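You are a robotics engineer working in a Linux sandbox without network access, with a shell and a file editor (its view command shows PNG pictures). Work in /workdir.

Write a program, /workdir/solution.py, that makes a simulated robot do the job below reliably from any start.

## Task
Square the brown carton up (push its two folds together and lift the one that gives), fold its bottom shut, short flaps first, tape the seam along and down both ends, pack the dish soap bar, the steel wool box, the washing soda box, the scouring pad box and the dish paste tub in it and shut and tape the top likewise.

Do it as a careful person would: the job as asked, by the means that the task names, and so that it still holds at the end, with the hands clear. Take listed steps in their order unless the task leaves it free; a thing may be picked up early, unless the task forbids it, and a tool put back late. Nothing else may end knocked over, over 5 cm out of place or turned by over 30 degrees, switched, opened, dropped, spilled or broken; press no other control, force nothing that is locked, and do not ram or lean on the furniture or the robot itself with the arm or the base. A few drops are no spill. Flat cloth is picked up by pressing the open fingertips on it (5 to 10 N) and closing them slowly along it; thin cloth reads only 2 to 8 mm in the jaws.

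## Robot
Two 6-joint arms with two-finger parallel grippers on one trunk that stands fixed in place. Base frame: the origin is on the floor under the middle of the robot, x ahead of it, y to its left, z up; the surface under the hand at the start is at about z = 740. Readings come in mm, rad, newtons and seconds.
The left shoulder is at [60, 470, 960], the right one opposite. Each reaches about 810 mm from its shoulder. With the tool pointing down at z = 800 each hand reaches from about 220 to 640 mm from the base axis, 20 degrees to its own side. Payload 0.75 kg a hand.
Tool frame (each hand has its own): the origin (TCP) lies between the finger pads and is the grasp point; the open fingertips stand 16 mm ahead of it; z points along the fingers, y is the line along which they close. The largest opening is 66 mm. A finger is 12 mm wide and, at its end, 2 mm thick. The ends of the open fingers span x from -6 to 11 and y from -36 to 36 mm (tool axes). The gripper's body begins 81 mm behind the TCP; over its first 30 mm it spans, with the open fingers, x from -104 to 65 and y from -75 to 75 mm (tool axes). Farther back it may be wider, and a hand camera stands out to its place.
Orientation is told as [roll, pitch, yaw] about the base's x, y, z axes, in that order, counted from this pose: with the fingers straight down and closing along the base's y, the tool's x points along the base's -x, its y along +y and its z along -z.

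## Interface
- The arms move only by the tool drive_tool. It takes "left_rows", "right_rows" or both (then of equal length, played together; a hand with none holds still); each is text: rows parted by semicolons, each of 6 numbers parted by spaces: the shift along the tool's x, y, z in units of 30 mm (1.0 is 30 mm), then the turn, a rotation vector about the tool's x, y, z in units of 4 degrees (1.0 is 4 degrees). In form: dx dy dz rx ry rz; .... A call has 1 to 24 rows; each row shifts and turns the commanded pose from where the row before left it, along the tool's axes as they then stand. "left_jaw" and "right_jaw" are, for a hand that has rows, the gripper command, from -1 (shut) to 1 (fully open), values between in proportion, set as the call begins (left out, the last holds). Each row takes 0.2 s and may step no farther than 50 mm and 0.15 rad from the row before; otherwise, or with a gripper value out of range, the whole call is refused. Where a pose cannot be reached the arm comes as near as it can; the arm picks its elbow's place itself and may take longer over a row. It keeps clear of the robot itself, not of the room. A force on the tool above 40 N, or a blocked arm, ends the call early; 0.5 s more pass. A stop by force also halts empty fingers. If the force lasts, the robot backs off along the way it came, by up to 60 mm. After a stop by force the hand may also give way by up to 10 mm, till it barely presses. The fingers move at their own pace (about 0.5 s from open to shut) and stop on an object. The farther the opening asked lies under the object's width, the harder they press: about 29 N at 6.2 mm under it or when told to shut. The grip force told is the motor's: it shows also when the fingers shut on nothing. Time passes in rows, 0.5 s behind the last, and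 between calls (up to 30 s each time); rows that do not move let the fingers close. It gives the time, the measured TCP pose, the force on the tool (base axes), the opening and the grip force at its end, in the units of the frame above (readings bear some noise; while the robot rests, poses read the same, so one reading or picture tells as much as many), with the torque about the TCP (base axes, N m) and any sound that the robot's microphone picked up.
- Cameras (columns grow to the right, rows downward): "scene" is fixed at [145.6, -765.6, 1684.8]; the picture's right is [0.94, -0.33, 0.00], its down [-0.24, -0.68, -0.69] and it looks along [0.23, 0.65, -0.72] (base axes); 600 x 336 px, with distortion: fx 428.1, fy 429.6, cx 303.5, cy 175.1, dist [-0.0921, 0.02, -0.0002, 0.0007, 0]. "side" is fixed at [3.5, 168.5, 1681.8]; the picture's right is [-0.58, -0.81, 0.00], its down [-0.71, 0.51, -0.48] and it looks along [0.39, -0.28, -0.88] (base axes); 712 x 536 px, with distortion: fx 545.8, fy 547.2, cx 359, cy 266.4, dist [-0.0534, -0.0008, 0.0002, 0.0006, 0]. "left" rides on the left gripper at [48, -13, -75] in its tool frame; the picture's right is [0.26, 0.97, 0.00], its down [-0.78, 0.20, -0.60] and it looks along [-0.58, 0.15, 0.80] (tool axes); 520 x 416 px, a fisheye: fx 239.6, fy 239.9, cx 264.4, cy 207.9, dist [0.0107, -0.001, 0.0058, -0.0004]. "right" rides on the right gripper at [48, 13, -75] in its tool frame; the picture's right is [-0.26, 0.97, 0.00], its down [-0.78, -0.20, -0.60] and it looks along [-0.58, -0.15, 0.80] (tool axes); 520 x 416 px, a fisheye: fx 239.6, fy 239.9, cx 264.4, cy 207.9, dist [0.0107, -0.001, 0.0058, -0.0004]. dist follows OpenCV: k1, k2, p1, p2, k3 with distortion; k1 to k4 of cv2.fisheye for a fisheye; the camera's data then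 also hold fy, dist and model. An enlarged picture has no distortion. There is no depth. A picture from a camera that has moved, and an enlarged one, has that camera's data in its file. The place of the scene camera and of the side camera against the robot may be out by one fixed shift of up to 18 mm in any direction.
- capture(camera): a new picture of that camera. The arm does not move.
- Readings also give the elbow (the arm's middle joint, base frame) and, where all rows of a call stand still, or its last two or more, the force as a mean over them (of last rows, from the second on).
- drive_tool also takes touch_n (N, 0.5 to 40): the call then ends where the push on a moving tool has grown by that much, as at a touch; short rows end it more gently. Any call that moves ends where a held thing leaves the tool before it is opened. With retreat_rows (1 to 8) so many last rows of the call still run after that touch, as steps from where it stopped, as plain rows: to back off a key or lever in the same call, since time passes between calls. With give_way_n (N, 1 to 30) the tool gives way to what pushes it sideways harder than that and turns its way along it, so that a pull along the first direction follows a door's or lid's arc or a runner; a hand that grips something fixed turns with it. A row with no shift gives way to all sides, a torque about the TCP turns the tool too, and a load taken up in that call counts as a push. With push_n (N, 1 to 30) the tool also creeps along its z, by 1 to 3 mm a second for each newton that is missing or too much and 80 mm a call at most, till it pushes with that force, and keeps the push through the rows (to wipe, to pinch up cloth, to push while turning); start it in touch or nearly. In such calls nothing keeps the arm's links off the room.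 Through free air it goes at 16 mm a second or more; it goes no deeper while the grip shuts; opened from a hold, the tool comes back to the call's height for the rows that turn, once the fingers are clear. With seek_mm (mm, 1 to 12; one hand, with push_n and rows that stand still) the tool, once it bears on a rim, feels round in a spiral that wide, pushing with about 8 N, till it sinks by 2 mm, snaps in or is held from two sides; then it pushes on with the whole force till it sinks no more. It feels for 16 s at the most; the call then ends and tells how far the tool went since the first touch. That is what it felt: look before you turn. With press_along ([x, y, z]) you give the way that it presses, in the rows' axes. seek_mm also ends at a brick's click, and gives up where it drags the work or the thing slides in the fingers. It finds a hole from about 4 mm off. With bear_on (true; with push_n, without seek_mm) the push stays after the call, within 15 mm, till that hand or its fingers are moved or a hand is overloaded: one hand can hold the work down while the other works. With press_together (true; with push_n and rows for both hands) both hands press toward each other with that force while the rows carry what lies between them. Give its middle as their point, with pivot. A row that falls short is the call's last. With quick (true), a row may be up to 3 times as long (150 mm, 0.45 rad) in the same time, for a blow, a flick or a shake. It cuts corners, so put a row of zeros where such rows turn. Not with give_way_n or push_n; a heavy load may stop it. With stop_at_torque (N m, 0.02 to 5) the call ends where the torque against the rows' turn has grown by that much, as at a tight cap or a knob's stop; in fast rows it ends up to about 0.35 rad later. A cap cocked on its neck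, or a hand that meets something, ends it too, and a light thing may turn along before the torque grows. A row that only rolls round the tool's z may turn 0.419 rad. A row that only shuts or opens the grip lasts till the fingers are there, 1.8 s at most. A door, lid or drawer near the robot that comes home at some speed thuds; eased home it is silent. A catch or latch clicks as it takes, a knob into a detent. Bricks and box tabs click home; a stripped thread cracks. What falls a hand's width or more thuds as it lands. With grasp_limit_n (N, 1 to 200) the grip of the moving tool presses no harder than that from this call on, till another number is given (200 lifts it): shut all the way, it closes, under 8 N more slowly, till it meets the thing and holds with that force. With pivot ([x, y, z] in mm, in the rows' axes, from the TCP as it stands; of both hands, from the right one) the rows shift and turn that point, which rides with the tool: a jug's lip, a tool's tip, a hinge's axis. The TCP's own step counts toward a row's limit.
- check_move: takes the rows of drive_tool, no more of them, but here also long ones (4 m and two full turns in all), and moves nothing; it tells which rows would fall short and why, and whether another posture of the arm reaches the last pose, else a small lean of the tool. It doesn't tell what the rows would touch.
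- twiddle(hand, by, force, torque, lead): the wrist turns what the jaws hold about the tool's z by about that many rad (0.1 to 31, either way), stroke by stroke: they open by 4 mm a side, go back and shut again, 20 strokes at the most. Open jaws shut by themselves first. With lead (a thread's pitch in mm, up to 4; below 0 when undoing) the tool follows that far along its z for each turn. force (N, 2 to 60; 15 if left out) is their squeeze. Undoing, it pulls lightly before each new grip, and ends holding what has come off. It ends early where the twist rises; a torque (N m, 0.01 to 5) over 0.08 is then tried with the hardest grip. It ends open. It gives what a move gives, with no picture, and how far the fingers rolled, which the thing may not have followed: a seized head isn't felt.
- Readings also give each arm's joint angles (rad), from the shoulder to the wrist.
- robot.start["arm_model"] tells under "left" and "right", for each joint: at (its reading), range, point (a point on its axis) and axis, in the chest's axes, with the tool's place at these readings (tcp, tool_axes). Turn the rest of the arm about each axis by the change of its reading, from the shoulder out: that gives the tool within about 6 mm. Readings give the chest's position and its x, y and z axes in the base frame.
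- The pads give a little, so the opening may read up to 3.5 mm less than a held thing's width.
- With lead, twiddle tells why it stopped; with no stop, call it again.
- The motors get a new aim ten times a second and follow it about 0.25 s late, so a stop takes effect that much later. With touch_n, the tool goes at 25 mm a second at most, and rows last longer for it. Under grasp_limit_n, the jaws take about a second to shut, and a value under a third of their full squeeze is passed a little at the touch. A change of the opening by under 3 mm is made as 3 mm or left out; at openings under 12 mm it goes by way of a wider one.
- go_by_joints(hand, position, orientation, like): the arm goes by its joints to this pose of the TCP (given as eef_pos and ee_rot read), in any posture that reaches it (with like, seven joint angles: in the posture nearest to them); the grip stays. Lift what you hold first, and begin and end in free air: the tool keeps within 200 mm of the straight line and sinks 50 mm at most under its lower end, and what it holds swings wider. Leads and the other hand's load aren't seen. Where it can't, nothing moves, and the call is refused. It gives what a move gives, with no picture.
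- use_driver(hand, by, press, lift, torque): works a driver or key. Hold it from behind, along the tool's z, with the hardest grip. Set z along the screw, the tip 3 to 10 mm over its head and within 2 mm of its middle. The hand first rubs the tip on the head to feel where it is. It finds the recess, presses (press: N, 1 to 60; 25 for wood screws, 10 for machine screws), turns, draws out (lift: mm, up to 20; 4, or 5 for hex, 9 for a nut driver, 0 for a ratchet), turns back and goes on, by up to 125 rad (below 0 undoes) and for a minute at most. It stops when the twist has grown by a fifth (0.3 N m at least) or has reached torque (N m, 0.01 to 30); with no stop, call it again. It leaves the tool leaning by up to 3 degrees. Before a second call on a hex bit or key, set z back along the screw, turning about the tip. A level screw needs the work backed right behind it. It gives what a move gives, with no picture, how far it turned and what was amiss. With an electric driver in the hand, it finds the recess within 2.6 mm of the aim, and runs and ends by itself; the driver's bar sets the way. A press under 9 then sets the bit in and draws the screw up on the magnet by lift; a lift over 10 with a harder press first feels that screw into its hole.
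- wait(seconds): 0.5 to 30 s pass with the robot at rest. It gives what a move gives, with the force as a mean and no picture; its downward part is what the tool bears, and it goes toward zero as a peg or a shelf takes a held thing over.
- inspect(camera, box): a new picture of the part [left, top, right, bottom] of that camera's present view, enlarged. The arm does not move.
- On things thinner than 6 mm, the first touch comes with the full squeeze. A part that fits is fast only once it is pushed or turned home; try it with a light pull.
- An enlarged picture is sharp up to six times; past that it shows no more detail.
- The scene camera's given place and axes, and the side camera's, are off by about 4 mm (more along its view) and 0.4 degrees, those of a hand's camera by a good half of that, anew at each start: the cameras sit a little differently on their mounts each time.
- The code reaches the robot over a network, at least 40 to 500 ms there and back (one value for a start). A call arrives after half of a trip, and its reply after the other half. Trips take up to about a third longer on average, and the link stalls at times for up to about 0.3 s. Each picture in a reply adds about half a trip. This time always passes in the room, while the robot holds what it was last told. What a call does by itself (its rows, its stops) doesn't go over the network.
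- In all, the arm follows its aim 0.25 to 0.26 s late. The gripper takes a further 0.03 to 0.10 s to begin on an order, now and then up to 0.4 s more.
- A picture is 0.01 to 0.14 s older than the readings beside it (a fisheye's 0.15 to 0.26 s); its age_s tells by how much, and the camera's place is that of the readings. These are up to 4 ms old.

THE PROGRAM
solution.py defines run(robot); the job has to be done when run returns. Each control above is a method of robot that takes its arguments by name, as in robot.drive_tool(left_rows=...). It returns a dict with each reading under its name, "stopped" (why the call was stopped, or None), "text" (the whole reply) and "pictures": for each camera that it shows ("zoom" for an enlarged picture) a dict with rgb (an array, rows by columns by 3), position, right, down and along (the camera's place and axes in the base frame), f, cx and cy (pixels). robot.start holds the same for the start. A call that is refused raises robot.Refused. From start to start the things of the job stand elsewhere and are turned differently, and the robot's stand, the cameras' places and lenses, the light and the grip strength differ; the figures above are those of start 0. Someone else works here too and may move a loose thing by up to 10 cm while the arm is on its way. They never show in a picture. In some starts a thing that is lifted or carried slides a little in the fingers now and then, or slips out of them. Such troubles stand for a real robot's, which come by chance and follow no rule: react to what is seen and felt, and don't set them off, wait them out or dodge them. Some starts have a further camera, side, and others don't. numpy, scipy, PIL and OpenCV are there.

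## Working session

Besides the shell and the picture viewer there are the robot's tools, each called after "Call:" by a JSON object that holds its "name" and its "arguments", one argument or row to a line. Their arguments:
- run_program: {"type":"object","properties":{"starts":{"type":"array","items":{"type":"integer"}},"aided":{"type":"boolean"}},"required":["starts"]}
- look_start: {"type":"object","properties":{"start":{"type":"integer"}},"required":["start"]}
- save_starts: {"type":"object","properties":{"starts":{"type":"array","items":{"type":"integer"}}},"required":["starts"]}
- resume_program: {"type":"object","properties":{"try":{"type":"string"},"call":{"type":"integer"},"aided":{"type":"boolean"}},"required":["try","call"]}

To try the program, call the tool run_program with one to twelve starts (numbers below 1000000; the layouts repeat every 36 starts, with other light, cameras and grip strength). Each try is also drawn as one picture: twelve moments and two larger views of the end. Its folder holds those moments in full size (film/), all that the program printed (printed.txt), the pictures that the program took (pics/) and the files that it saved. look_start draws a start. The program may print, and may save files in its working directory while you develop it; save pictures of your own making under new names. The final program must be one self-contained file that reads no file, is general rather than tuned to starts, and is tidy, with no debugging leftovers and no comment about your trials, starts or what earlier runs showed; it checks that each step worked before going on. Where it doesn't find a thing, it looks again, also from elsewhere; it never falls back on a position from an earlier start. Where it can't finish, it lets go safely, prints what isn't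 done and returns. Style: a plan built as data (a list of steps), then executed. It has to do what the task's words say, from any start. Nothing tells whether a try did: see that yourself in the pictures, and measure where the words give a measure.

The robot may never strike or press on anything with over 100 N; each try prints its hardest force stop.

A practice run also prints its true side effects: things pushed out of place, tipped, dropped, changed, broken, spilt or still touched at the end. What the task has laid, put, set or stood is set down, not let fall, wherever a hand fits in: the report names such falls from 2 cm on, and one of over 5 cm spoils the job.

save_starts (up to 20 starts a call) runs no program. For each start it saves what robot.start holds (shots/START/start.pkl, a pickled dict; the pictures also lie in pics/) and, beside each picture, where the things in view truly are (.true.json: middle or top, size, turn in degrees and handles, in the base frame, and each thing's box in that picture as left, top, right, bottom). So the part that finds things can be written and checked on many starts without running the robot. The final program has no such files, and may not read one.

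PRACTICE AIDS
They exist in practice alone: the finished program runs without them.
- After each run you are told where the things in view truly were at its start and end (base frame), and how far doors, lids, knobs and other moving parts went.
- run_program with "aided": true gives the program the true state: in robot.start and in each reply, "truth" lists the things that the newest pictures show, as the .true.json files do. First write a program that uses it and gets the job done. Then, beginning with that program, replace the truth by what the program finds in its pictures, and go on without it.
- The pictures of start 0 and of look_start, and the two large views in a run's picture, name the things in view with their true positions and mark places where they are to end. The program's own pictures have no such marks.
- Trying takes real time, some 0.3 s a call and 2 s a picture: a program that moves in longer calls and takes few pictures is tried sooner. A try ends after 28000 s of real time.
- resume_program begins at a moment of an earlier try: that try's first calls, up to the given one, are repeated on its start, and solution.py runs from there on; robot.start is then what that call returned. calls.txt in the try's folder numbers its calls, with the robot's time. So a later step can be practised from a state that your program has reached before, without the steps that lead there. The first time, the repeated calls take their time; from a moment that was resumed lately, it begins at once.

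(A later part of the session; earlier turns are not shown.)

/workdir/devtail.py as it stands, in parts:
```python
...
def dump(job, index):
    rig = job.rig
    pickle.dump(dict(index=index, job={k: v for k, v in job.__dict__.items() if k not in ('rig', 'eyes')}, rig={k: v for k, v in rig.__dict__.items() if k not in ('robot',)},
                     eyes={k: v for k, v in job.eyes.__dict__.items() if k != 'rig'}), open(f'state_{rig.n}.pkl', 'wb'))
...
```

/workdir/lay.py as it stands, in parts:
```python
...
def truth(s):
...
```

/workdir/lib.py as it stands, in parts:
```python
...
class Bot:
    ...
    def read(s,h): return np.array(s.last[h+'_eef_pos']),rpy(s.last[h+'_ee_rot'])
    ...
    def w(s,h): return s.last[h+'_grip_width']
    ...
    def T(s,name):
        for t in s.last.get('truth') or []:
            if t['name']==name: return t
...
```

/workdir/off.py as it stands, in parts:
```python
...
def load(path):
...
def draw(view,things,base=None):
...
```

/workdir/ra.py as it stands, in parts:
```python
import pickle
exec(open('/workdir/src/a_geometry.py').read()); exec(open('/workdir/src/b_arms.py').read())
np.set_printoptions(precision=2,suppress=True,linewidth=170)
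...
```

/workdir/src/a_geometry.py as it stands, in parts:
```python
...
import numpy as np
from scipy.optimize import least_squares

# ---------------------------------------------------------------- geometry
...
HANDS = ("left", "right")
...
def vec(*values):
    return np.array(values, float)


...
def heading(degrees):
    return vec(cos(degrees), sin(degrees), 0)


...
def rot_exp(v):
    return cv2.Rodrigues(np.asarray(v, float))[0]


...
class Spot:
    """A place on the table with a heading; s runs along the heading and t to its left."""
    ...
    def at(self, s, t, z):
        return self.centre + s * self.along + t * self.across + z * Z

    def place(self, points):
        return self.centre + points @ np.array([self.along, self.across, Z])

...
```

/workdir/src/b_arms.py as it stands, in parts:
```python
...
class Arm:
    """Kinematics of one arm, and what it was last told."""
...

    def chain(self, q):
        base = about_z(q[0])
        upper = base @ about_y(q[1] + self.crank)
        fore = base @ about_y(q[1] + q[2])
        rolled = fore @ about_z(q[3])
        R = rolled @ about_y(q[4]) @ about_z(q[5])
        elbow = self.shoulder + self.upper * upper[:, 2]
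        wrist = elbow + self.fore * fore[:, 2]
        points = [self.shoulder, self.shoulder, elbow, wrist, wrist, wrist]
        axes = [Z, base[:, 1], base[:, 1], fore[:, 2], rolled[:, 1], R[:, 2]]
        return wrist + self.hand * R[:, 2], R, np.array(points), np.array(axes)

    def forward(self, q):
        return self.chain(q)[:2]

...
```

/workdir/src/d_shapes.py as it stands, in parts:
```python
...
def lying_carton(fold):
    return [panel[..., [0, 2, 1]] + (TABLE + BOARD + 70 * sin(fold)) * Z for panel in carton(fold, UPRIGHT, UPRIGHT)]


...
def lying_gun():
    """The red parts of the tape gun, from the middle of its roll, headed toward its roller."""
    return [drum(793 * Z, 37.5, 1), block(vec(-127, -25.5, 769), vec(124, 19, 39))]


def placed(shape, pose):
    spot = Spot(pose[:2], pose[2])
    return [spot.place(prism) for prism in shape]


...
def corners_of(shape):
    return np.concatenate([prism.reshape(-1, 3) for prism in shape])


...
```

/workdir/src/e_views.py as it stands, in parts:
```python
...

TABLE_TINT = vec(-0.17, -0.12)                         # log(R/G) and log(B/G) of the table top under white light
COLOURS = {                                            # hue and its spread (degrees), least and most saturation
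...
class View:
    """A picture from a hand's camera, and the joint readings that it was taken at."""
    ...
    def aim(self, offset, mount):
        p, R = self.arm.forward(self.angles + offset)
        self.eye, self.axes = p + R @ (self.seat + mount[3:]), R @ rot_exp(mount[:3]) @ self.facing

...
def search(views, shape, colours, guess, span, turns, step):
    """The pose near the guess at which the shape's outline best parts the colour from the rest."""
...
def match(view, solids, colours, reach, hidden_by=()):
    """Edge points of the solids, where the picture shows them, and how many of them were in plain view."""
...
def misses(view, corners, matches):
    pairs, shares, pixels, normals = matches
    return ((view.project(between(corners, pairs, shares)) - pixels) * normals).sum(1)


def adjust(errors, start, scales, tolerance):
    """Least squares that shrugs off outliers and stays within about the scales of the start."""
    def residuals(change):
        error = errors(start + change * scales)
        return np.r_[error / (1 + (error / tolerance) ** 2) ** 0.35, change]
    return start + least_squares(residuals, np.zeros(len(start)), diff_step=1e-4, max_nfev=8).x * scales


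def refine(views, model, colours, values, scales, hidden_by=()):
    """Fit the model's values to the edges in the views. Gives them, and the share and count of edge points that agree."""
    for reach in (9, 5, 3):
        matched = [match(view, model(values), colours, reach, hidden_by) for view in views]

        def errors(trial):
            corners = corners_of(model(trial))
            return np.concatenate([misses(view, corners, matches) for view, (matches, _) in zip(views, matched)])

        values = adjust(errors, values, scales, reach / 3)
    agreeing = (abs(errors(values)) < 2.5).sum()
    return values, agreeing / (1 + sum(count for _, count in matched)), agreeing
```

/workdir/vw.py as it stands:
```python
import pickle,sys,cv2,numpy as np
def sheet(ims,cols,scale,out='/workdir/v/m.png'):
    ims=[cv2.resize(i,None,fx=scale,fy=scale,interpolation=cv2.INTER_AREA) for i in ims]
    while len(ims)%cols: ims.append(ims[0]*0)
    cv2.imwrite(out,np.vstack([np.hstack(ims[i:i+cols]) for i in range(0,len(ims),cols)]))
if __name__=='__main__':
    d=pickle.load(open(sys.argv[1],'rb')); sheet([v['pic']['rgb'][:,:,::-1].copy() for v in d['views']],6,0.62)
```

View /workdir/v/m.png

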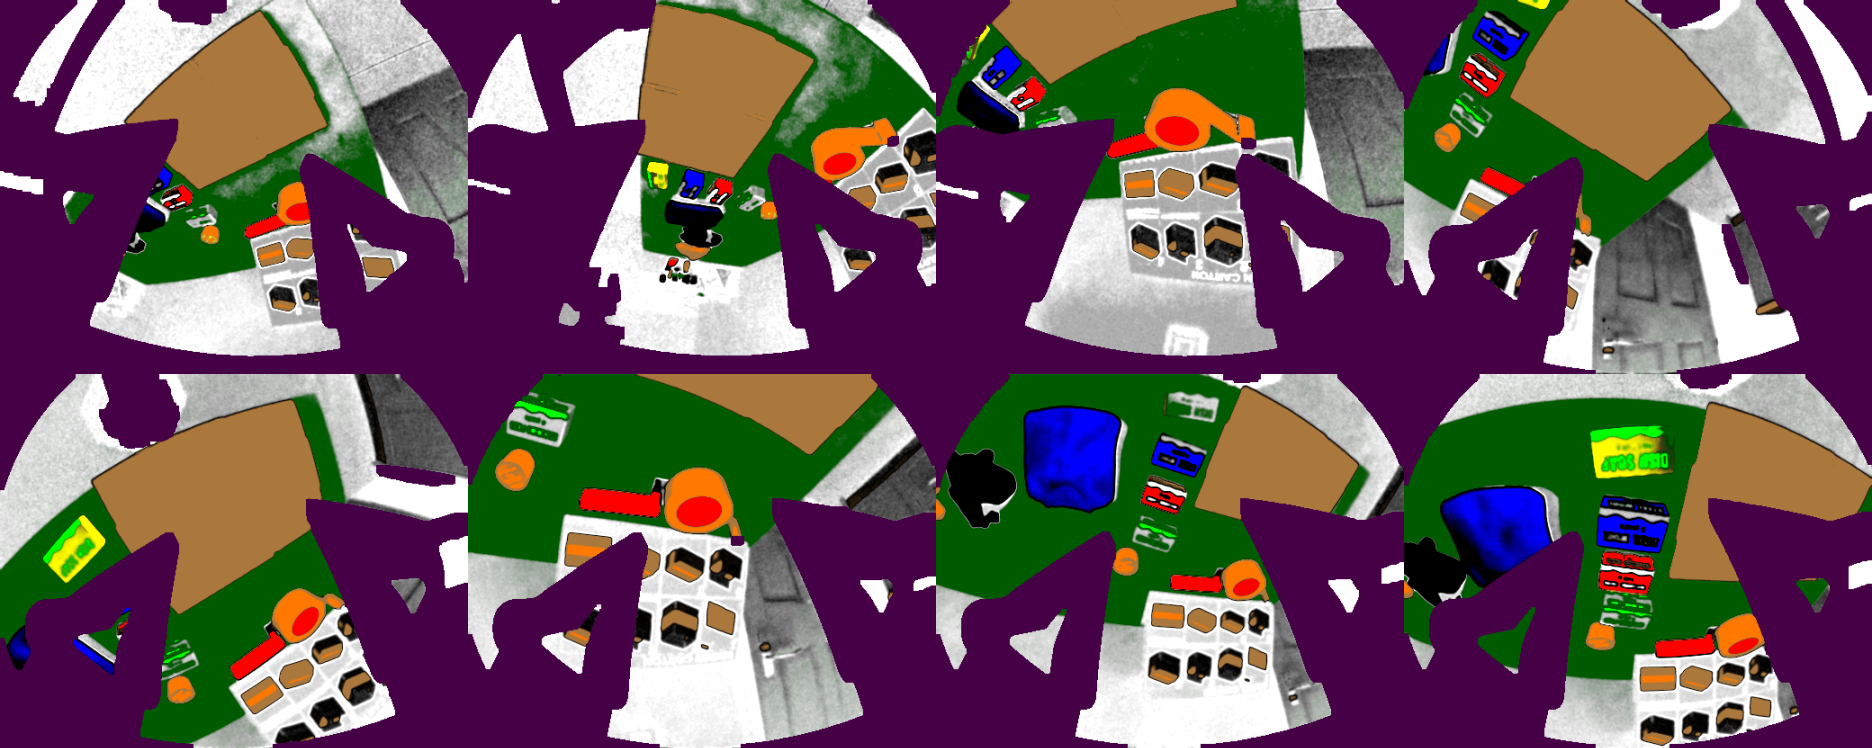

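```bash
cd /workdir && cat > src/f_calibrate.py <<'E'


def calibrate(views, arms, things):
    """Find the arms' joint offsets and the cameras' seats that make all views agree on the things.

    things: (shape, colours, rough pose) each. Gives their poses and the share of edge points that agree.
    """
    def unpack(values):
        for view in views:
            view.aim(*values[:24].reshape(2, 2, 6)[HANDS.index(view.arm.name)])
        return [placed(shape, pose) for (shape, _, _), pose in zip(things, values[24:].reshape(-1, 3))]

    def errors(values):
        corners = [corners_of(solids) for solids in unpack(values)]
        return np.concatenate([misses(view, corners[k], matches) for view, k, matches in matched])

    def roughly(view, shape, colours, pose):
        pose, score = search([view], shape, colours, pose, 63, (-8, -4, 0, 4, 8), 7)
        matches = match(view, placed(shape, pose), colours, 10)[0]
        return [part[:999 * (score > 0.2)] for part in matches]

    values = np.concatenate([np.r_[arms[hand].offset, arms[hand].mount] for hand in HANDS] + [pose for _, _, pose in things])
    prior, scales = values, np.r_[np.tile(CALIBRATION_SPREAD, 2), np.tile([50, 50, 10], len(things))]
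    matched = [(view, k, roughly(view, *thing)) for view in views for k, thing in enumerate(things)]
    values = adjust(errors, values, scales, 5, prior)
    for reach in (10, 5, 3):
        found = [(view, k, *match(view, solids, things[k][1], reach)) for k, solids in enumerate(unpack(values)) for view in views]
        matched = [entry[:3] for entry in found]
        values = adjust(errors, values, scales, reach / 3, prior)
    agreeing = (abs(errors(values)) < 2.5).sum() / (1 + sum(entry[3] for entry in found))
    for hand, (offset, mount) in zip(HANDS, values[:24].reshape(2, 2, 6)):
        arms[hand].recalibrate(offset, mount)
    return values[24:].reshape(-1, 3), agreeing
E
python3 - <<'E'
p='/workdir/src/e_views.py'; s=open(p).read()
a=s.index('def adjust'); b=s.index('def refine')
s=s[:a]+'''def adjust(errors, values, scales, tolerance, prior):
    """Least squares that shrugs off outliers and stays within about the scales of the prior."""
    for _ in range(2):
        error = errors(values)
        slopes = np.array([errors(values + nudge) - error for nudge in np.diag(scales / 1000)]).T * 1000
        change = np.zeros(len(values))
        for _ in range(8):
            weighted = slopes.T / (tolerance ** 2 + (error + slopes @ change) ** 2) / 8
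            change = -np.linalg.solve(weighted @ slopes + np.eye(len(values)), weighted @ error + (values - prior) / scales)
        values = values + change * scales
    return values


'''+s[b:]
s=s.replace("    for reach in (9, 5, 3):\n        matched = [match(view, model","    prior = values\n    for reach in (9, 5, 3):\n        matched = [match(view, model").replace("adjust(errors, values, scales, reach / 3)","adjust(errors, values, scales, reach / 3, prior)")
s=s.replace("TABLE_TINT =","CALIBRATION_SPREAD = np.r_[[0.04] * 6, [0.005] * 3, [2.5] * 3]   # joint offsets, camera turn (rad), camera shift (mm)\nTABLE_TINT =")
open(p,'w').write(s)
p='/workdir/src/a_geometry.py'; s=open(p).read().replace("from scipy.optimize import least_squares\n",""); open(p,'w').write(s)
p='/workdir/src/b_arms.py'; s=open(p).read()
s=s.replace('''    def chain(self''','''    def recalibrate(self, offset, mount):
        if self.aim_q is not None:
            self.aim_q = self.aim_q + offset - self.offset
            self.aim = self.forward(self.aim_q)
        self.offset, self.mount = offset, mount

    def chain(self''')
open(p,'w').write(s)
E
cat > /tmp/t2.py <<'E'
exec(open('/workdir/off.py').read())
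from lay import truth
for s in (20,41,24,87):
    d,arms,V=load(f'runs/062_start{s}/views.pkl'); t0=time.time(); T=truth(s); T.update(d['truth'])
    flat=lying_carton(2); C=[w for w in V if w.tag=='carton']
    pose,sc=search([C[0],C[7]],flat,'card',vec(420,40,90),180,range(-45,46,10),20)
    g,sg=search([w for w in V if w.tag=='gun'][::2],lying_gun(),'red',vec(650,80,90),160,(-15,0,15),10)
    t1=time.time(); print(s,pose,round(sc,2),g,round(sg,2),round(t1-t0,1))
    P,ag=calibrate(V,arms,[(flat,'card',pose),(lying_gun(),'red',g)])
    t=T['brown carton']; yaw=t['yaw']+180; print('  ',P[0],'true',(vec(*t['centre'])-70*heading(yaw))[:2],yaw,'gun',P[1],end=' ')
    if 'red tape gun' in T: g=T['red tape gun']; print('true',Spot(g['centre'],g['yaw']).at(34.4,9.5,0)[:2],g['yaw'],end='')
    print(' agree %.2f'%ag,round(time.time()-t1,1))
    for h in HANDS: print('    ',h,np.degrees(arms[h].offset),np.degrees(arms[h].mount[:3]),arms[h].mount[3:])
    th=[(placed(flat,P[0]),'card'),(placed(lying_gun(),P[1]),'red')]
    print('    med px',np.round([np.median(abs(np.concatenate([misses(w,corners_of(so),match(w,so,c,5)[0]) for so,c in th]+[[0]]))) for w in V],1))
    if s==87: sheet([draw(V[i],th)[:560] for i in (1,5,8,10,13,16)],2,0.9)
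E
python3 /tmp/t2.py
```

```text
20 [440.   0.  85.] 0.78 [650.  10.  90.] 0.66 0.6
   [442.3   0.9  90. ] true [441.   0.] 90.0 gun [652.1  16.3  89.1] true [651.5  13.4] 90.0 agree 0.96 11.0
     left [-0.8  0.8 -0.9  2.4  0.1 -3.5] [-0.1 -0.2 -0. ] [-0.2 -4.1 -3.5]
     right [ 0.2 -0.  -0.  -0.5 -0.4  0.1] [-0.2 -0.1 -0. ] [-2.6  0.7  4. ]
    med px [0.3 0.3 0.4 0.3 0.4 0.4 0.3 0.6 0.7 0.3 0.3 0.5 0.7 0.4 0.4 0.3 0.5 0.5 0.4 0.9 0.8 0.5]
41 [460.   0.  85.] 0.82 [710.  10. 105.] 0.58 0.6
   [441.8 -12.5  87.9] true [444.6 -12. ] 88.0 gun [719.6   8.   93.9] true [722.7   7.9] 93.0 agree 0.95 10.7
     left [ 0.6  0.1 -0.1 -2.4  0.2  2.8] [-0.  -0.1  0.1] [-1.4 -0.5 -4.4]
     right [-1.   0.1 -0.2  2.   2.4 -0.9] [-0.1 -0.2  0. ] [ 0.9 -1.5 -0.1]
    med px [0.3 0.4 0.3 0.4 0.5 0.4 0.4 0.5 1.1 0.4 0.4 0.4 0.6 0.4 0.5 0.5 0.6 0.6 0.4 0.8 0.6 0.5]
24 [300. 160.  95.] 0.47 [590. 220.  90.] 0.91 0.7
   [321.9 138.7  95.1] true [314.1 142.3] 95.0 gun [595.4 197.9  94. ] true [588.1 200.7] 94.0 agree 0.92 10.5
     left [ 0.2 -0.4  0.3 -1.7 -1.9 -3.7] [-0.3 -0.1 -0.1] [-0.1 -0.4 -1. ]
     right [ 0.6 -0.   0.2 -3.4 -0.3  1.5] [0.1 0.  0. ] [ 0.9 -1.2  4.9]
    med px [0.2 0.2 0.2 0.3 0.4 0.3 0.3 0.7 2.3 0.3 0.4 0.6 0.6 0.4 0.4 0.4 0.4 0.6 0.3 1.  0.  1.1]
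87 [460. 100. 105.] 0.73 [670. 150.  90.] 0.78 0.6
   [459.4 111.7 102. ] true [462.6 111.5] 102.0 gun [667.3 146.2  90.1] true [671.1 143.6] 89.0 agree 0.94 10.0
     left [-0.6  0.5 -0.4  2.2  0.7 -0.5] [-0.2 -0.1 -0. ] [-0.6  1.1  0.9]
     right [ 0.4  0.5 -0.6 -1.5  1.5 -1. ] [-0.1 -0.1 -0. ] [ 0.1 -1.4  1. ]
    med px [0.3 0.3 0.3 0.5 0.4 0.9 0.3 0.7 0.9 0.3 0.4 0.6 0.5 0.3 0.4 0.2 0.6 0.8 0.5 0.6 0.9 0.7]
```

```bash
cd /workdir && cat > /tmp/t3.py <<'E'
exec(open('/workdir/off.py').read())
from lay import truth
import scipy.optimize as so_
D=[]
for s in (20,41,24,87):
    d,arms,V=load(f'runs/062_start{s}/views.pkl'); T=truth(s); T.update(d['truth'])
    flat=lying_carton(2); t=T['brown carton']; yaw=t['yaw']+180; cp=np.r_[(vec(*t['centre'])-70*heading(yaw))[:2],yaw]; g=T['red tape gun']; gp=np.r_[Spot(g['centre'],g['yaw']).at(34.4,9.5,0)[:2],g['yaw']]
    P,ag=calibrate(V,arms,[(flat,'card',cp),(lying_gun(),'red',gp)])
    M=[]
    for w in V:
        M.append(dict(h=HANDS.index(w.arm.name),q=w.angles,way=w.way,seat=w.seat,facing=w.facing,lens={k:v for k,v in w.lens.items() if k!='rgb'},m=[match(w,placed(sh,p),c,4)[0] for sh,p,c in ((flat,P[0],'card'),(lying_gun(),P[1],'red'))],tag=w.tag))
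    D.append(dict(s=s,M=M,true=np.r_[cp,gp],cal=np.concatenate([np.r_[arms[h].offset,arms[h].mount] for h in HANDS]),start=d['start']))
pickle.dump(D,open('/tmp/D.pkl','wb'))
E
python3 /tmp/t3.py; cat > /tmp/t4.py <<'E'
exec(open('/workdir/off.py').read())
np.set_printoptions(precision=2)
D=pickle.load(open('/tmp/D.pkl','rb')); arms=[Arm(h,D[0]['start']) for h in HANDS]
F0=corners_of(lying_carton(2)); G0=corners_of(lying_gun())
names='f1 f2 f3 f4 f5 b0 b1 b2 b3 b4 b5 px cs ct cz hubr hubz hs ht hz hl hw hh'.split()
def res(d,x,c,ex,per=False):
    F=F0*[1+c[12]/170,1+c[13]/120,1]+[0,0,c[14]]; G=G0.copy(); G[:48,:2]*=1+c[15]/37.5; G[:48,2]+=c[16]; m=G[48:].mean(0); G[48:]=m+c[17:20]+(G[48:]-m)*(1+c[20:23]/vec(62,10,20))
    C=[Spot(x[24:26],x[26]).place(F),Spot(x[27:29],x[29]).place(G)]; out=[]
    for v in d['M']:
        a=arms[v['h']]; p,R,pts,ax=a.chain(v['q']); k=x[12*v['h']:12*v['h']+12]
        com=p-110*R[:,2]+10*R[:,0]*-1; tq=(np.cross(com-pts,-Z)*ax).sum(1)/500
        dq=k[:6]+np.r_[0,c[:5]]*tq+c[5:11]*v['way']; e=ex[12*v['h']:12*v['h']+12]
        dq=dq+e[:6]*np.r_[v['way'][0],tq[1:]]
        p,R=a.forward(v['q']+dq); w=View.__new__(View); w.lens=v['lens']; w.eye=p+R@(v['seat']+k[9:12])+e[6:9]; w.axes=R@rot_exp(k[6:9])@v['facing']
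        out.append(np.concatenate([misses(w,cc,m)+c[11] for cc,m in zip(C,v['m'])]))
    return out if per else np.concatenate(out)
def fit(cs,es,free):
    n=54; sc=np.r_[np.tile(np.r_[np.tile(CALIBRATION_SPREAD,2),np.tile([30,30,10] if free else [.5,.5,.4],2),np.tile(es,2)],4),cs]+1e-7
    pr=np.r_[np.concatenate([np.r_[np.zeros(24),d['true'],np.zeros(24)] for d in D]),np.zeros(len(cs))]; x=pr.copy()
    for i,d in enumerate(D): x[i*n:i*n+24]=d['cal']
    for it in range(3):
        H=np.eye(len(x)); g=(x-pr)/sc; R=[]
        for i,d in enumerate(D):
            f=lambda x:res(d,x[i*n:i*n+30],x[4*n:],x[i*n+30:i*n+n]); r=f(x); R.append(r); idx=[j for j in list(range(i*n,i*n+n))+list(range(4*n,len(x))) if sc[j]>1e-6]
            J=np.array([(f(x+np.eye(len(x))[j]*sc[j]/1000)-r)*1000 for j in idx]).T; w=1/((3 if it==0 and not free else .7)**2+r**2)/4
            H[np.ix_(idx,idx)]+=J.T*w@J; g[idx]+=J.T*w@r
        x=x-np.linalg.solve(H,g)*sc
    R=[res(d,x[i*n:i*n+30],x[4*n:],x[i*n+30:i*n+n]) for i,d in enumerate(D)]
    print('  med %.3f'%np.median(abs(np.concatenate(R))),{k:round(float(v*(1000 if j<11 else 1)),1) for j,(k,v) in enumerate(zip(names,x[4*n:])) if cs[j]>0})
    for i,d in enumerate(D): print('    err',np.round(x[i*n+24:i*n+30]-d['true'],1),'dq',np.round(np.degrees(x[i*n:i*n+6]),1),np.round(x[i*n+9:i*n+12],1),np.round(np.degrees(x[i*n+12:i*n+18]),1),np.round(x[i*n+21:i*n+24],1),*([np.round(x[i*n+30:i*n+n]*np.tile([1000]*6+[1]*6,2))[[0,1,2,3,4,5,6,7,8,12,13,14,15,16,17,18,19,20]].astype(int)] if np.any(es) else []))
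    return x
z=np.zeros; sh=np.r_[1,[3]*11]
print('shape'); fit(np.r_[z(11),sh],z(12),True)
print('+flex+backlash'); fit(np.r_[[.03]*11,sh],z(12),True)
print('+base shift'); fit(np.r_[[.03]*11,sh],np.r_[z(6),4,4,4,z(3)],False)
print('+own flex'); fit(np.r_[[.03]*11,sh],np.r_[[.01]*6,z(6)],True)
E
time python3 /tmp/t4.py
```

```text
shape
  med 0.283 {'px': 0.1, 'cs': -0.2, 'ct': 0.5, 'cz': 4.0, 'hubr': -0.3, 'hubz': 4.8, 'hs': 2.4, 'ht': -0.4, 'hz': 4.1, 'hl': 1.5, 'hw': -0.6, 'hh': -3.9}
    err [ 1.7  0.4 -0.1  0.8  1.8  0.2] dq [-0.9  0.3 -0.8  2.4  0.1 -3.4] [-0.4 -5.2 -3.7] [ 0.2 -0.4 -0.  -0.5 -0.2  0.1] [-2.6  0.6  2.9]
    err [-2.3 -0.7 -0.2 -2.7 -0.6  0.5] dq [ 0.6 -0.3 -0.1 -2.4  0.4  2.9] [-1.5 -0.9 -5.3] [-1.1 -0.2 -0.3  2.   2.6 -1. ] [ 0.6 -1.7 -1.5]
    err [ 6.1 -3.4  0.   5.3 -3.2 -0.6] dq [ 0.1 -0.3 -0.2 -1.7 -1.5 -3.7] [ 0.6 -0.3 -3.7] [ 0.7 -0.3  0.1 -3.4 -0.   1.6] [ 1.3 -1.1  3.8]
    err [-3.5  0.  -0.1 -4.4  1.8  0.4] dq [-0.7  0.  -0.2  2.2  0.7 -0.3] [-0.5  0.6  0.3] [ 0.4  0.  -0.4 -1.4  1.6 -0.9] [ 0.4 -1.1  0.8]
+flex+backlash
  med 0.275 {'f1': -3.8, 'f2': 3.6, 'f3': -14.1, 'f4': -15.3, 'f5': -20.8, 'b0': 0.1, 'b1': 0.2, 'b2': 0.3, 'b3': -0.1, 'b4': -0.3, 'b5': 0.4, 'px': 0.1, 'cs': -0.0, 'ct': 0.6, 'cz': 3.4, 'hubr': -0.2, 'hubz': 4.0, 'hs': 2.2, 'ht': -0.6, 'hz': 3.2, 'hl': 1.7, 'hw': -0.6, 'hh': -3.9}
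    err [ 2.7  0.5 -0.1  2.2  1.7  0.2] dq [-0.8  0.7 -1.   2.5  0.1 -3.4] [-0.3 -5.1 -4.1] [ 0.1  0.1 -0.4 -0.5 -0.2  0.1] [-2.5  0.6  2.2]
    err [-1.4 -0.6 -0.2 -1.2 -0.7  0.4] dq [ 0.6  0.1 -0.4 -2.3  0.4  2.9] [-1.3 -0.6 -5.8] [-1.1  0.3 -0.7  2.   2.6 -1. ] [ 0.9 -1.7 -2.2]
    err [ 7.1 -3.3  0.1  6.7 -2.8 -0.7] dq [ 0.2  0.1 -0.5 -1.6 -1.4 -3.7] [ 0.8 -0.2 -3.9] [ 0.6  0.2 -0.2 -3.4 -0.   1.5] [ 1.4 -1.3  3.2]
    err [-2.6  0.2 -0.1 -3.   2.1  0.4] dq [-0.6  0.4 -0.5  2.2  0.8 -0.3] [-0.4  0.5  0. ] [ 0.4  0.5 -0.8 -1.5  1.7 -1. ] [ 0.6 -1.3 -0. ]
+base shift
  med 0.260 {'f1': -3.4, 'f2': 4.5, 'f3': -14.3, 'f4': -14.1, 'f5': -18.6, 'b0': 0.2, 'b1': 0.3, 'b2': 0.4, 'b3': -0.1, 'b4': -0.3, 'b5': 0.4, 'px': 0.0, 'cs': 0.1, 'ct': 0.7, 'cz': 2.1, 'hubr': -0.1, 'hubz': 2.8, 'hs': 2.5, 'ht': -0.7, 'hz': 2.0, 'hl': 1.8, 'hw': -0.5, 'hh': -4.1}
    err [ 0.2 -0.2 -0.3 -0.1  0.2 -0. ] dq [-0.9  0.6 -0.8  2.5  0.  -3.3] [-0.3 -5.1 -4.1] [-0.1 -0.1 -0.4 -0.5 -0.1  0.1] [-2.4  0.4  1.3] [ 0  0  0  0  0  0 -1 -1  0  0  0  0  0  0  0 -4  1 -4]
    err [-0.1 -0.  -0.2  0.  -0.   0.4] dq [ 0.5  0.1 -0.5 -2.3  0.3  2.8] [-1.1 -0.9 -4.2] [-1.   0.2 -0.6  2.   2.6 -1. ] [ 0.9 -1.5 -1.9] [ 0  0  0  0  0  0  2  3  0  0  0  0  0  0  0  2  0 -1]
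    err [ 0.3 -0.3  0.1 -0.1  0.3 -0.6] dq [ 0.1  0.1 -0.5 -1.6 -1.5 -3.8] [ 0.7 -0.2 -3.4] [ 0.8  0.1 -0.2 -3.4  0.   1.6] [ 1.  -1.2  2.9] [ 0  0  0  0  0  0 -6  4  0  0  0  0  0  0  0 -5  2 -2]
    err [ 0.1 -0.3 -0.4 -0.1  0.3 -0. ] dq [-0.7  0.3 -0.3  2.2  0.7 -0.2] [-0.7  0.3 -0.2] [ 0.1  0.2 -0.8 -1.5  1.8 -1. ] [ 0.6 -1.5 -1.1] [ 0  0  0  0  0  0  4 -1  0  0  0  0  0  0  0  0  2 -5]
+own flex
  med 0.268 {'f1': -2.6, 'f2': 2.0, 'f3': -14.6, 'f4': -13.8, 'f5': -20.9, 'b0': 0.2, 'b1': 0.2, 'b2': 0.4, 'b3': -0.1, 'b4': -0.4, 'b5': 0.3, 'px': 0.1, 'cs': -0.1, 'ct': 0.5, 'cz': 3.5, 'hubr': -0.2, 'hubz': 4.2, 'hs': 2.3, 'ht': -0.7, 'hz': 3.3, 'hl': 1.6, 'hw': -0.5, 'hh': -4.0}
    err [ 3.1  0.7 -0.1  2.5  2.   0.2] dq [-0.8  0.8 -0.9  2.5  0.2 -3.4] [-0.1 -5.2 -4.1] [ 0.1  0.2 -0.5 -0.5 -0.2  0.1] [-2.4  0.5  2.4] [ 0 -2 -6  0 -1  0  0  0  0  0 -2  3  1  1  0  0  0  0]
    err [-1.6  0.1 -0.1 -1.5  0.3  0.5] dq [ 0.6  0.  -0.2 -2.3  0.5  2.8] [-1.  -0.9 -5.9] [-1.1  0.3 -0.7  2.   2.6 -1. ] [ 0.9 -1.7 -2.3] [ 0  0 -4  6 -8  0  0  0  0  0 -1  0 -4 -5  0  0  0  0]
    err [ 6.7 -2.6  0.1  6.2 -1.9 -0.6] dq [ 0.2 -0.6 -0.1 -1.6 -1.6 -3.7] [ 0.3 -0.  -3.4] [ 0.7  0.3 -0.  -3.4  0.   1.5] [ 1.4 -1.2  3.1] [ 0  7  1 -2  3 -1  0  0  0  0 -1 -8 -2  3 -1  0  0  0]
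    err [-2.9  1.2 -0.1 -3.4  3.3  0.5] dq [-0.6 -0.1 -0.5  2.2  0.7 -0.4] [-0.5  0.7  0.5] [ 0.4  0.7 -1.1 -1.5  1.7 -1. ] [ 0.7 -1.4  0.4] [ 0  3  9 -2  0  0  0  0  0  0 -3  6  3  6 -1  0  0  0]
real	0m50.813s
user	0m55.731s
sys	0m0.124s
```

```bash
cd /workdir && cat > /tmp/t5.py <<'E'
exec(open('/workdir/off.py').read())
np.set_printoptions(precision=2)
D=pickle.load(open('/tmp/D.pkl','rb')); arms=[Arm(h,D[0]['start']) for h in HANDS]; L0=(arms[0].upper,arms[0].fore,arms[0].hand)
F=corners_of(lying_carton(2))*[1,1+.6/120,1]; G=corners_of(lying_gun()); G[:48,2]+=.7; m=G[48:].mean(0); G[48:]=m+[2.4,-.6,0]+(G[48:]-m)*(1+vec(1.7,-.5,-2)/vec(62,10,20))
N=26
def res(d,x,keep):
    C=[Spot(x[-6:-4],x[-4]).place(F),Spot(x[-3:-1],x[-1]).place(G)]; out=[]
    for i,v in enumerate(d['M']):
        if i not in keep: continue
        a=arms[v['h']]; k=x[N*v['h']:N*v['h']+N]; a.upper,a.fore=L0[0]+k[15],L0[1]+k[16]; p,R,pts,ax=a.chain(v['q'])
        com=p-110*R[:,2]; tq=(np.cross(com-pts,-Z)*ax).sum(1)/500
        p,R=a.forward(v['q']+k[:6]+np.r_[0,k[17:19],-.014,-.014,0]*tq+k[21:24]@np.eye(6)[[0,3,5]]*v['q']); T=rot_exp(np.r_[k[19:21],0]); p=a.shoulder+T@(p-a.shoulder); R=T@R
        w=View.__new__(View); w.lens=dict(v['lens'],f=v['lens']['f']*(1+k[24]),fy=v['lens']['fy']*(1+k[24])); w.eye=p+R@(v['seat']+k[9:12])+k[12:15]; w.axes=R@rot_exp(k[6:9])@v['facing']
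        out.append(np.concatenate([misses(w,cc,m) for cc,m in zip(C,v['m'])]))
    return out
def fit(name,**on):
    e=np.zeros(N-12)
    for k,(i,j) in dict(base=(0,3),bz=(2,3),link=(3,5),flex=(5,7),tilt=(7,9),gain=(9,12),f=(12,13)).items():
        if k in on: e[i:j]=on[k]
    sc=np.r_[np.tile(np.r_[CALIBRATION_SPREAD,e],2),np.tile([30,30,10],2)]+1e-7; out=[]; cost=[]; P=[]
    for d in D:
        for keep in (set(range(22)),{i for i,v in enumerate(d['M']) if v['tag']=='carton'}):
            pr=np.r_[np.zeros(2*N),d['true']]; x=pr.copy(); x[:12]=d['cal'][:12]; x[N:N+12]=d['cal'][12:]
            for _ in range(2): x=adjust(lambda x:np.concatenate(res(d,x,keep)),x,sc,.7,pr)
            if len(keep)==22: cost.append(np.log1p((np.concatenate(res(d,x,keep))/.7)**2).mean()); P.append(x)
            else: out.append(np.mean([np.median(abs(r)) for r in res(d,x,set(range(22))-keep) if len(r)>20]))
    print(name,'cost',np.round(cost,3).tolist(),'held-out',np.array(out),'xerr',np.array([x[-6]-d['true'][0] for x,d in zip(P,D)]))
    if name[0]=='*':
        for x in P: print('    ',*[np.round((x[h*N+12:h*N+N]*np.r_[[1]*5,[1000]*9])[e>0],1) for h in (0,1)])
fit('plain'); fit('bz',bz=4); fit('*base',base=4); fit('*link',link=3,bz=4); fit('flex',flex=.01,bz=4); fit('tilt',tilt=.01,bz=4); fit('gain',gain=.01,bz=4); fit('f',f=.01,bz=4); fit('*all',base=4,link=2,flex=.01,tilt=.005,gain=.005,f=.005)
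E
time python3 /tmp/t5.py
```

```text
plain cost [0.432, 0.49, 0.485, 0.489] held-out [1.64 1.14 0.88 1.69] xerr [ 1.89 -2.64  6.61 -3.42]
bz cost [0.398, 0.468, 0.463, 0.459] held-out [1.52 1.14 0.92 1.61] xerr [ 1.73 -2.7   6.24 -3.61]
*base cost [0.393, 0.466, 0.462, 0.451] held-out [1.13 1.44 0.94 1.33] xerr [ 1.93 -2.93  6.05 -3.14]
     [-0.1 -1.1 -3.9] [ 0.   1.  -7.2]
     [-0.1  1.4 -4. ] [ 0.2 -1.4 -4.3]
     [-0.1  0.4 -3.7] [-0.1 -0.3 -4.5]
     [ 0.1 -1.8 -4.2] [ 0.   1.7 -7.1]
*link cost [0.389, 0.457, 0.45, 0.448] held-out [1.57 1.18 1.08 1.49] xerr [ 3.   -2.26  6.5  -3.51]
     [-2.7 -1.6  1.5] [-5.8 -0.6  1.4]
     [-2.7 -2.  -0. ] [-3.3 -0.8  1.4]
     [-2.5 -0.9 -0. ] [-4.2  0.4  1.9]
     [-4.1 -0.7 -0.7] [-6.6  0.1  1.9]
flex cost [0.39, 0.464, 0.455, 0.451] held-out [1.44 1.14 0.93 1.68] xerr [ 2.83 -1.98  6.72 -3.08]
tilt cost [0.363, 0.437, 0.457, 0.419] held-out [0.93 0.68 0.95 1.49] xerr [ 2.   -3.6   5.94 -2.13]
gain cost [0.397, 0.467, 0.452, 0.449] held-out [1.51 1.34 0.96 1.66] xerr [ 1.97 -2.73  5.81 -2.6 ]
f cost [0.397, 0.469, 0.463, 0.459] held-out [1.53 1.2  0.93 1.61] xerr [ 1.61 -2.73  6.33 -3.61]
*all cost [0.351, 0.419, 0.436, 0.392] held-out [0.79 0.83 1.   1.2 ] xerr [ 3.44 -2.72  6.52 -1.75]
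     [-0.2 -1.1 -1.2 -1.2  0.7 -3.2  2.3  4.3 -7.3 -3.4 -1.3 -0.4 -3.2] [ 0.1  1.  -5.1 -0.7  1.1 -1.2  4.   2.2  2.6  0.8 -0.6  1.1 -0.7]
     [-0.1  2.7 -1.2 -0.5 -0.4 -7.5  3.3  1.2 -2.1 -1.6 -0.6 -0.2 -1.4] [ 0.2 -2.6 -2.9 -0.3  0.8 -3.8  5.9  5.   5.3 -0.3 -0.3  1.2 -1.5]
     [-0.   1.4 -2.7 -0.6  0.2 -2.8  2.4  0.6 -2.5  0.2 -0.2 -0.7 -1. ] [-0.2 -1.3 -4.5  0.7  1.6 -2.8 -6.1  2.2  1.3  0.3 -0.8  0.1  1.4]
     [ 0.1 -2.  -2.9 -1.3 -1.3 -4.7  5.5  5.8 -7.6 -2.2 -1.2 -1.2 -2.5] [-0.1  1.9 -6.2  0.5  1.4 -4.3  6.3  0.8  0.3 -1.4  0.8 -0.2  0.2]
real	4m29.573s
user	5m5.139s
sys	0m1.266s
```

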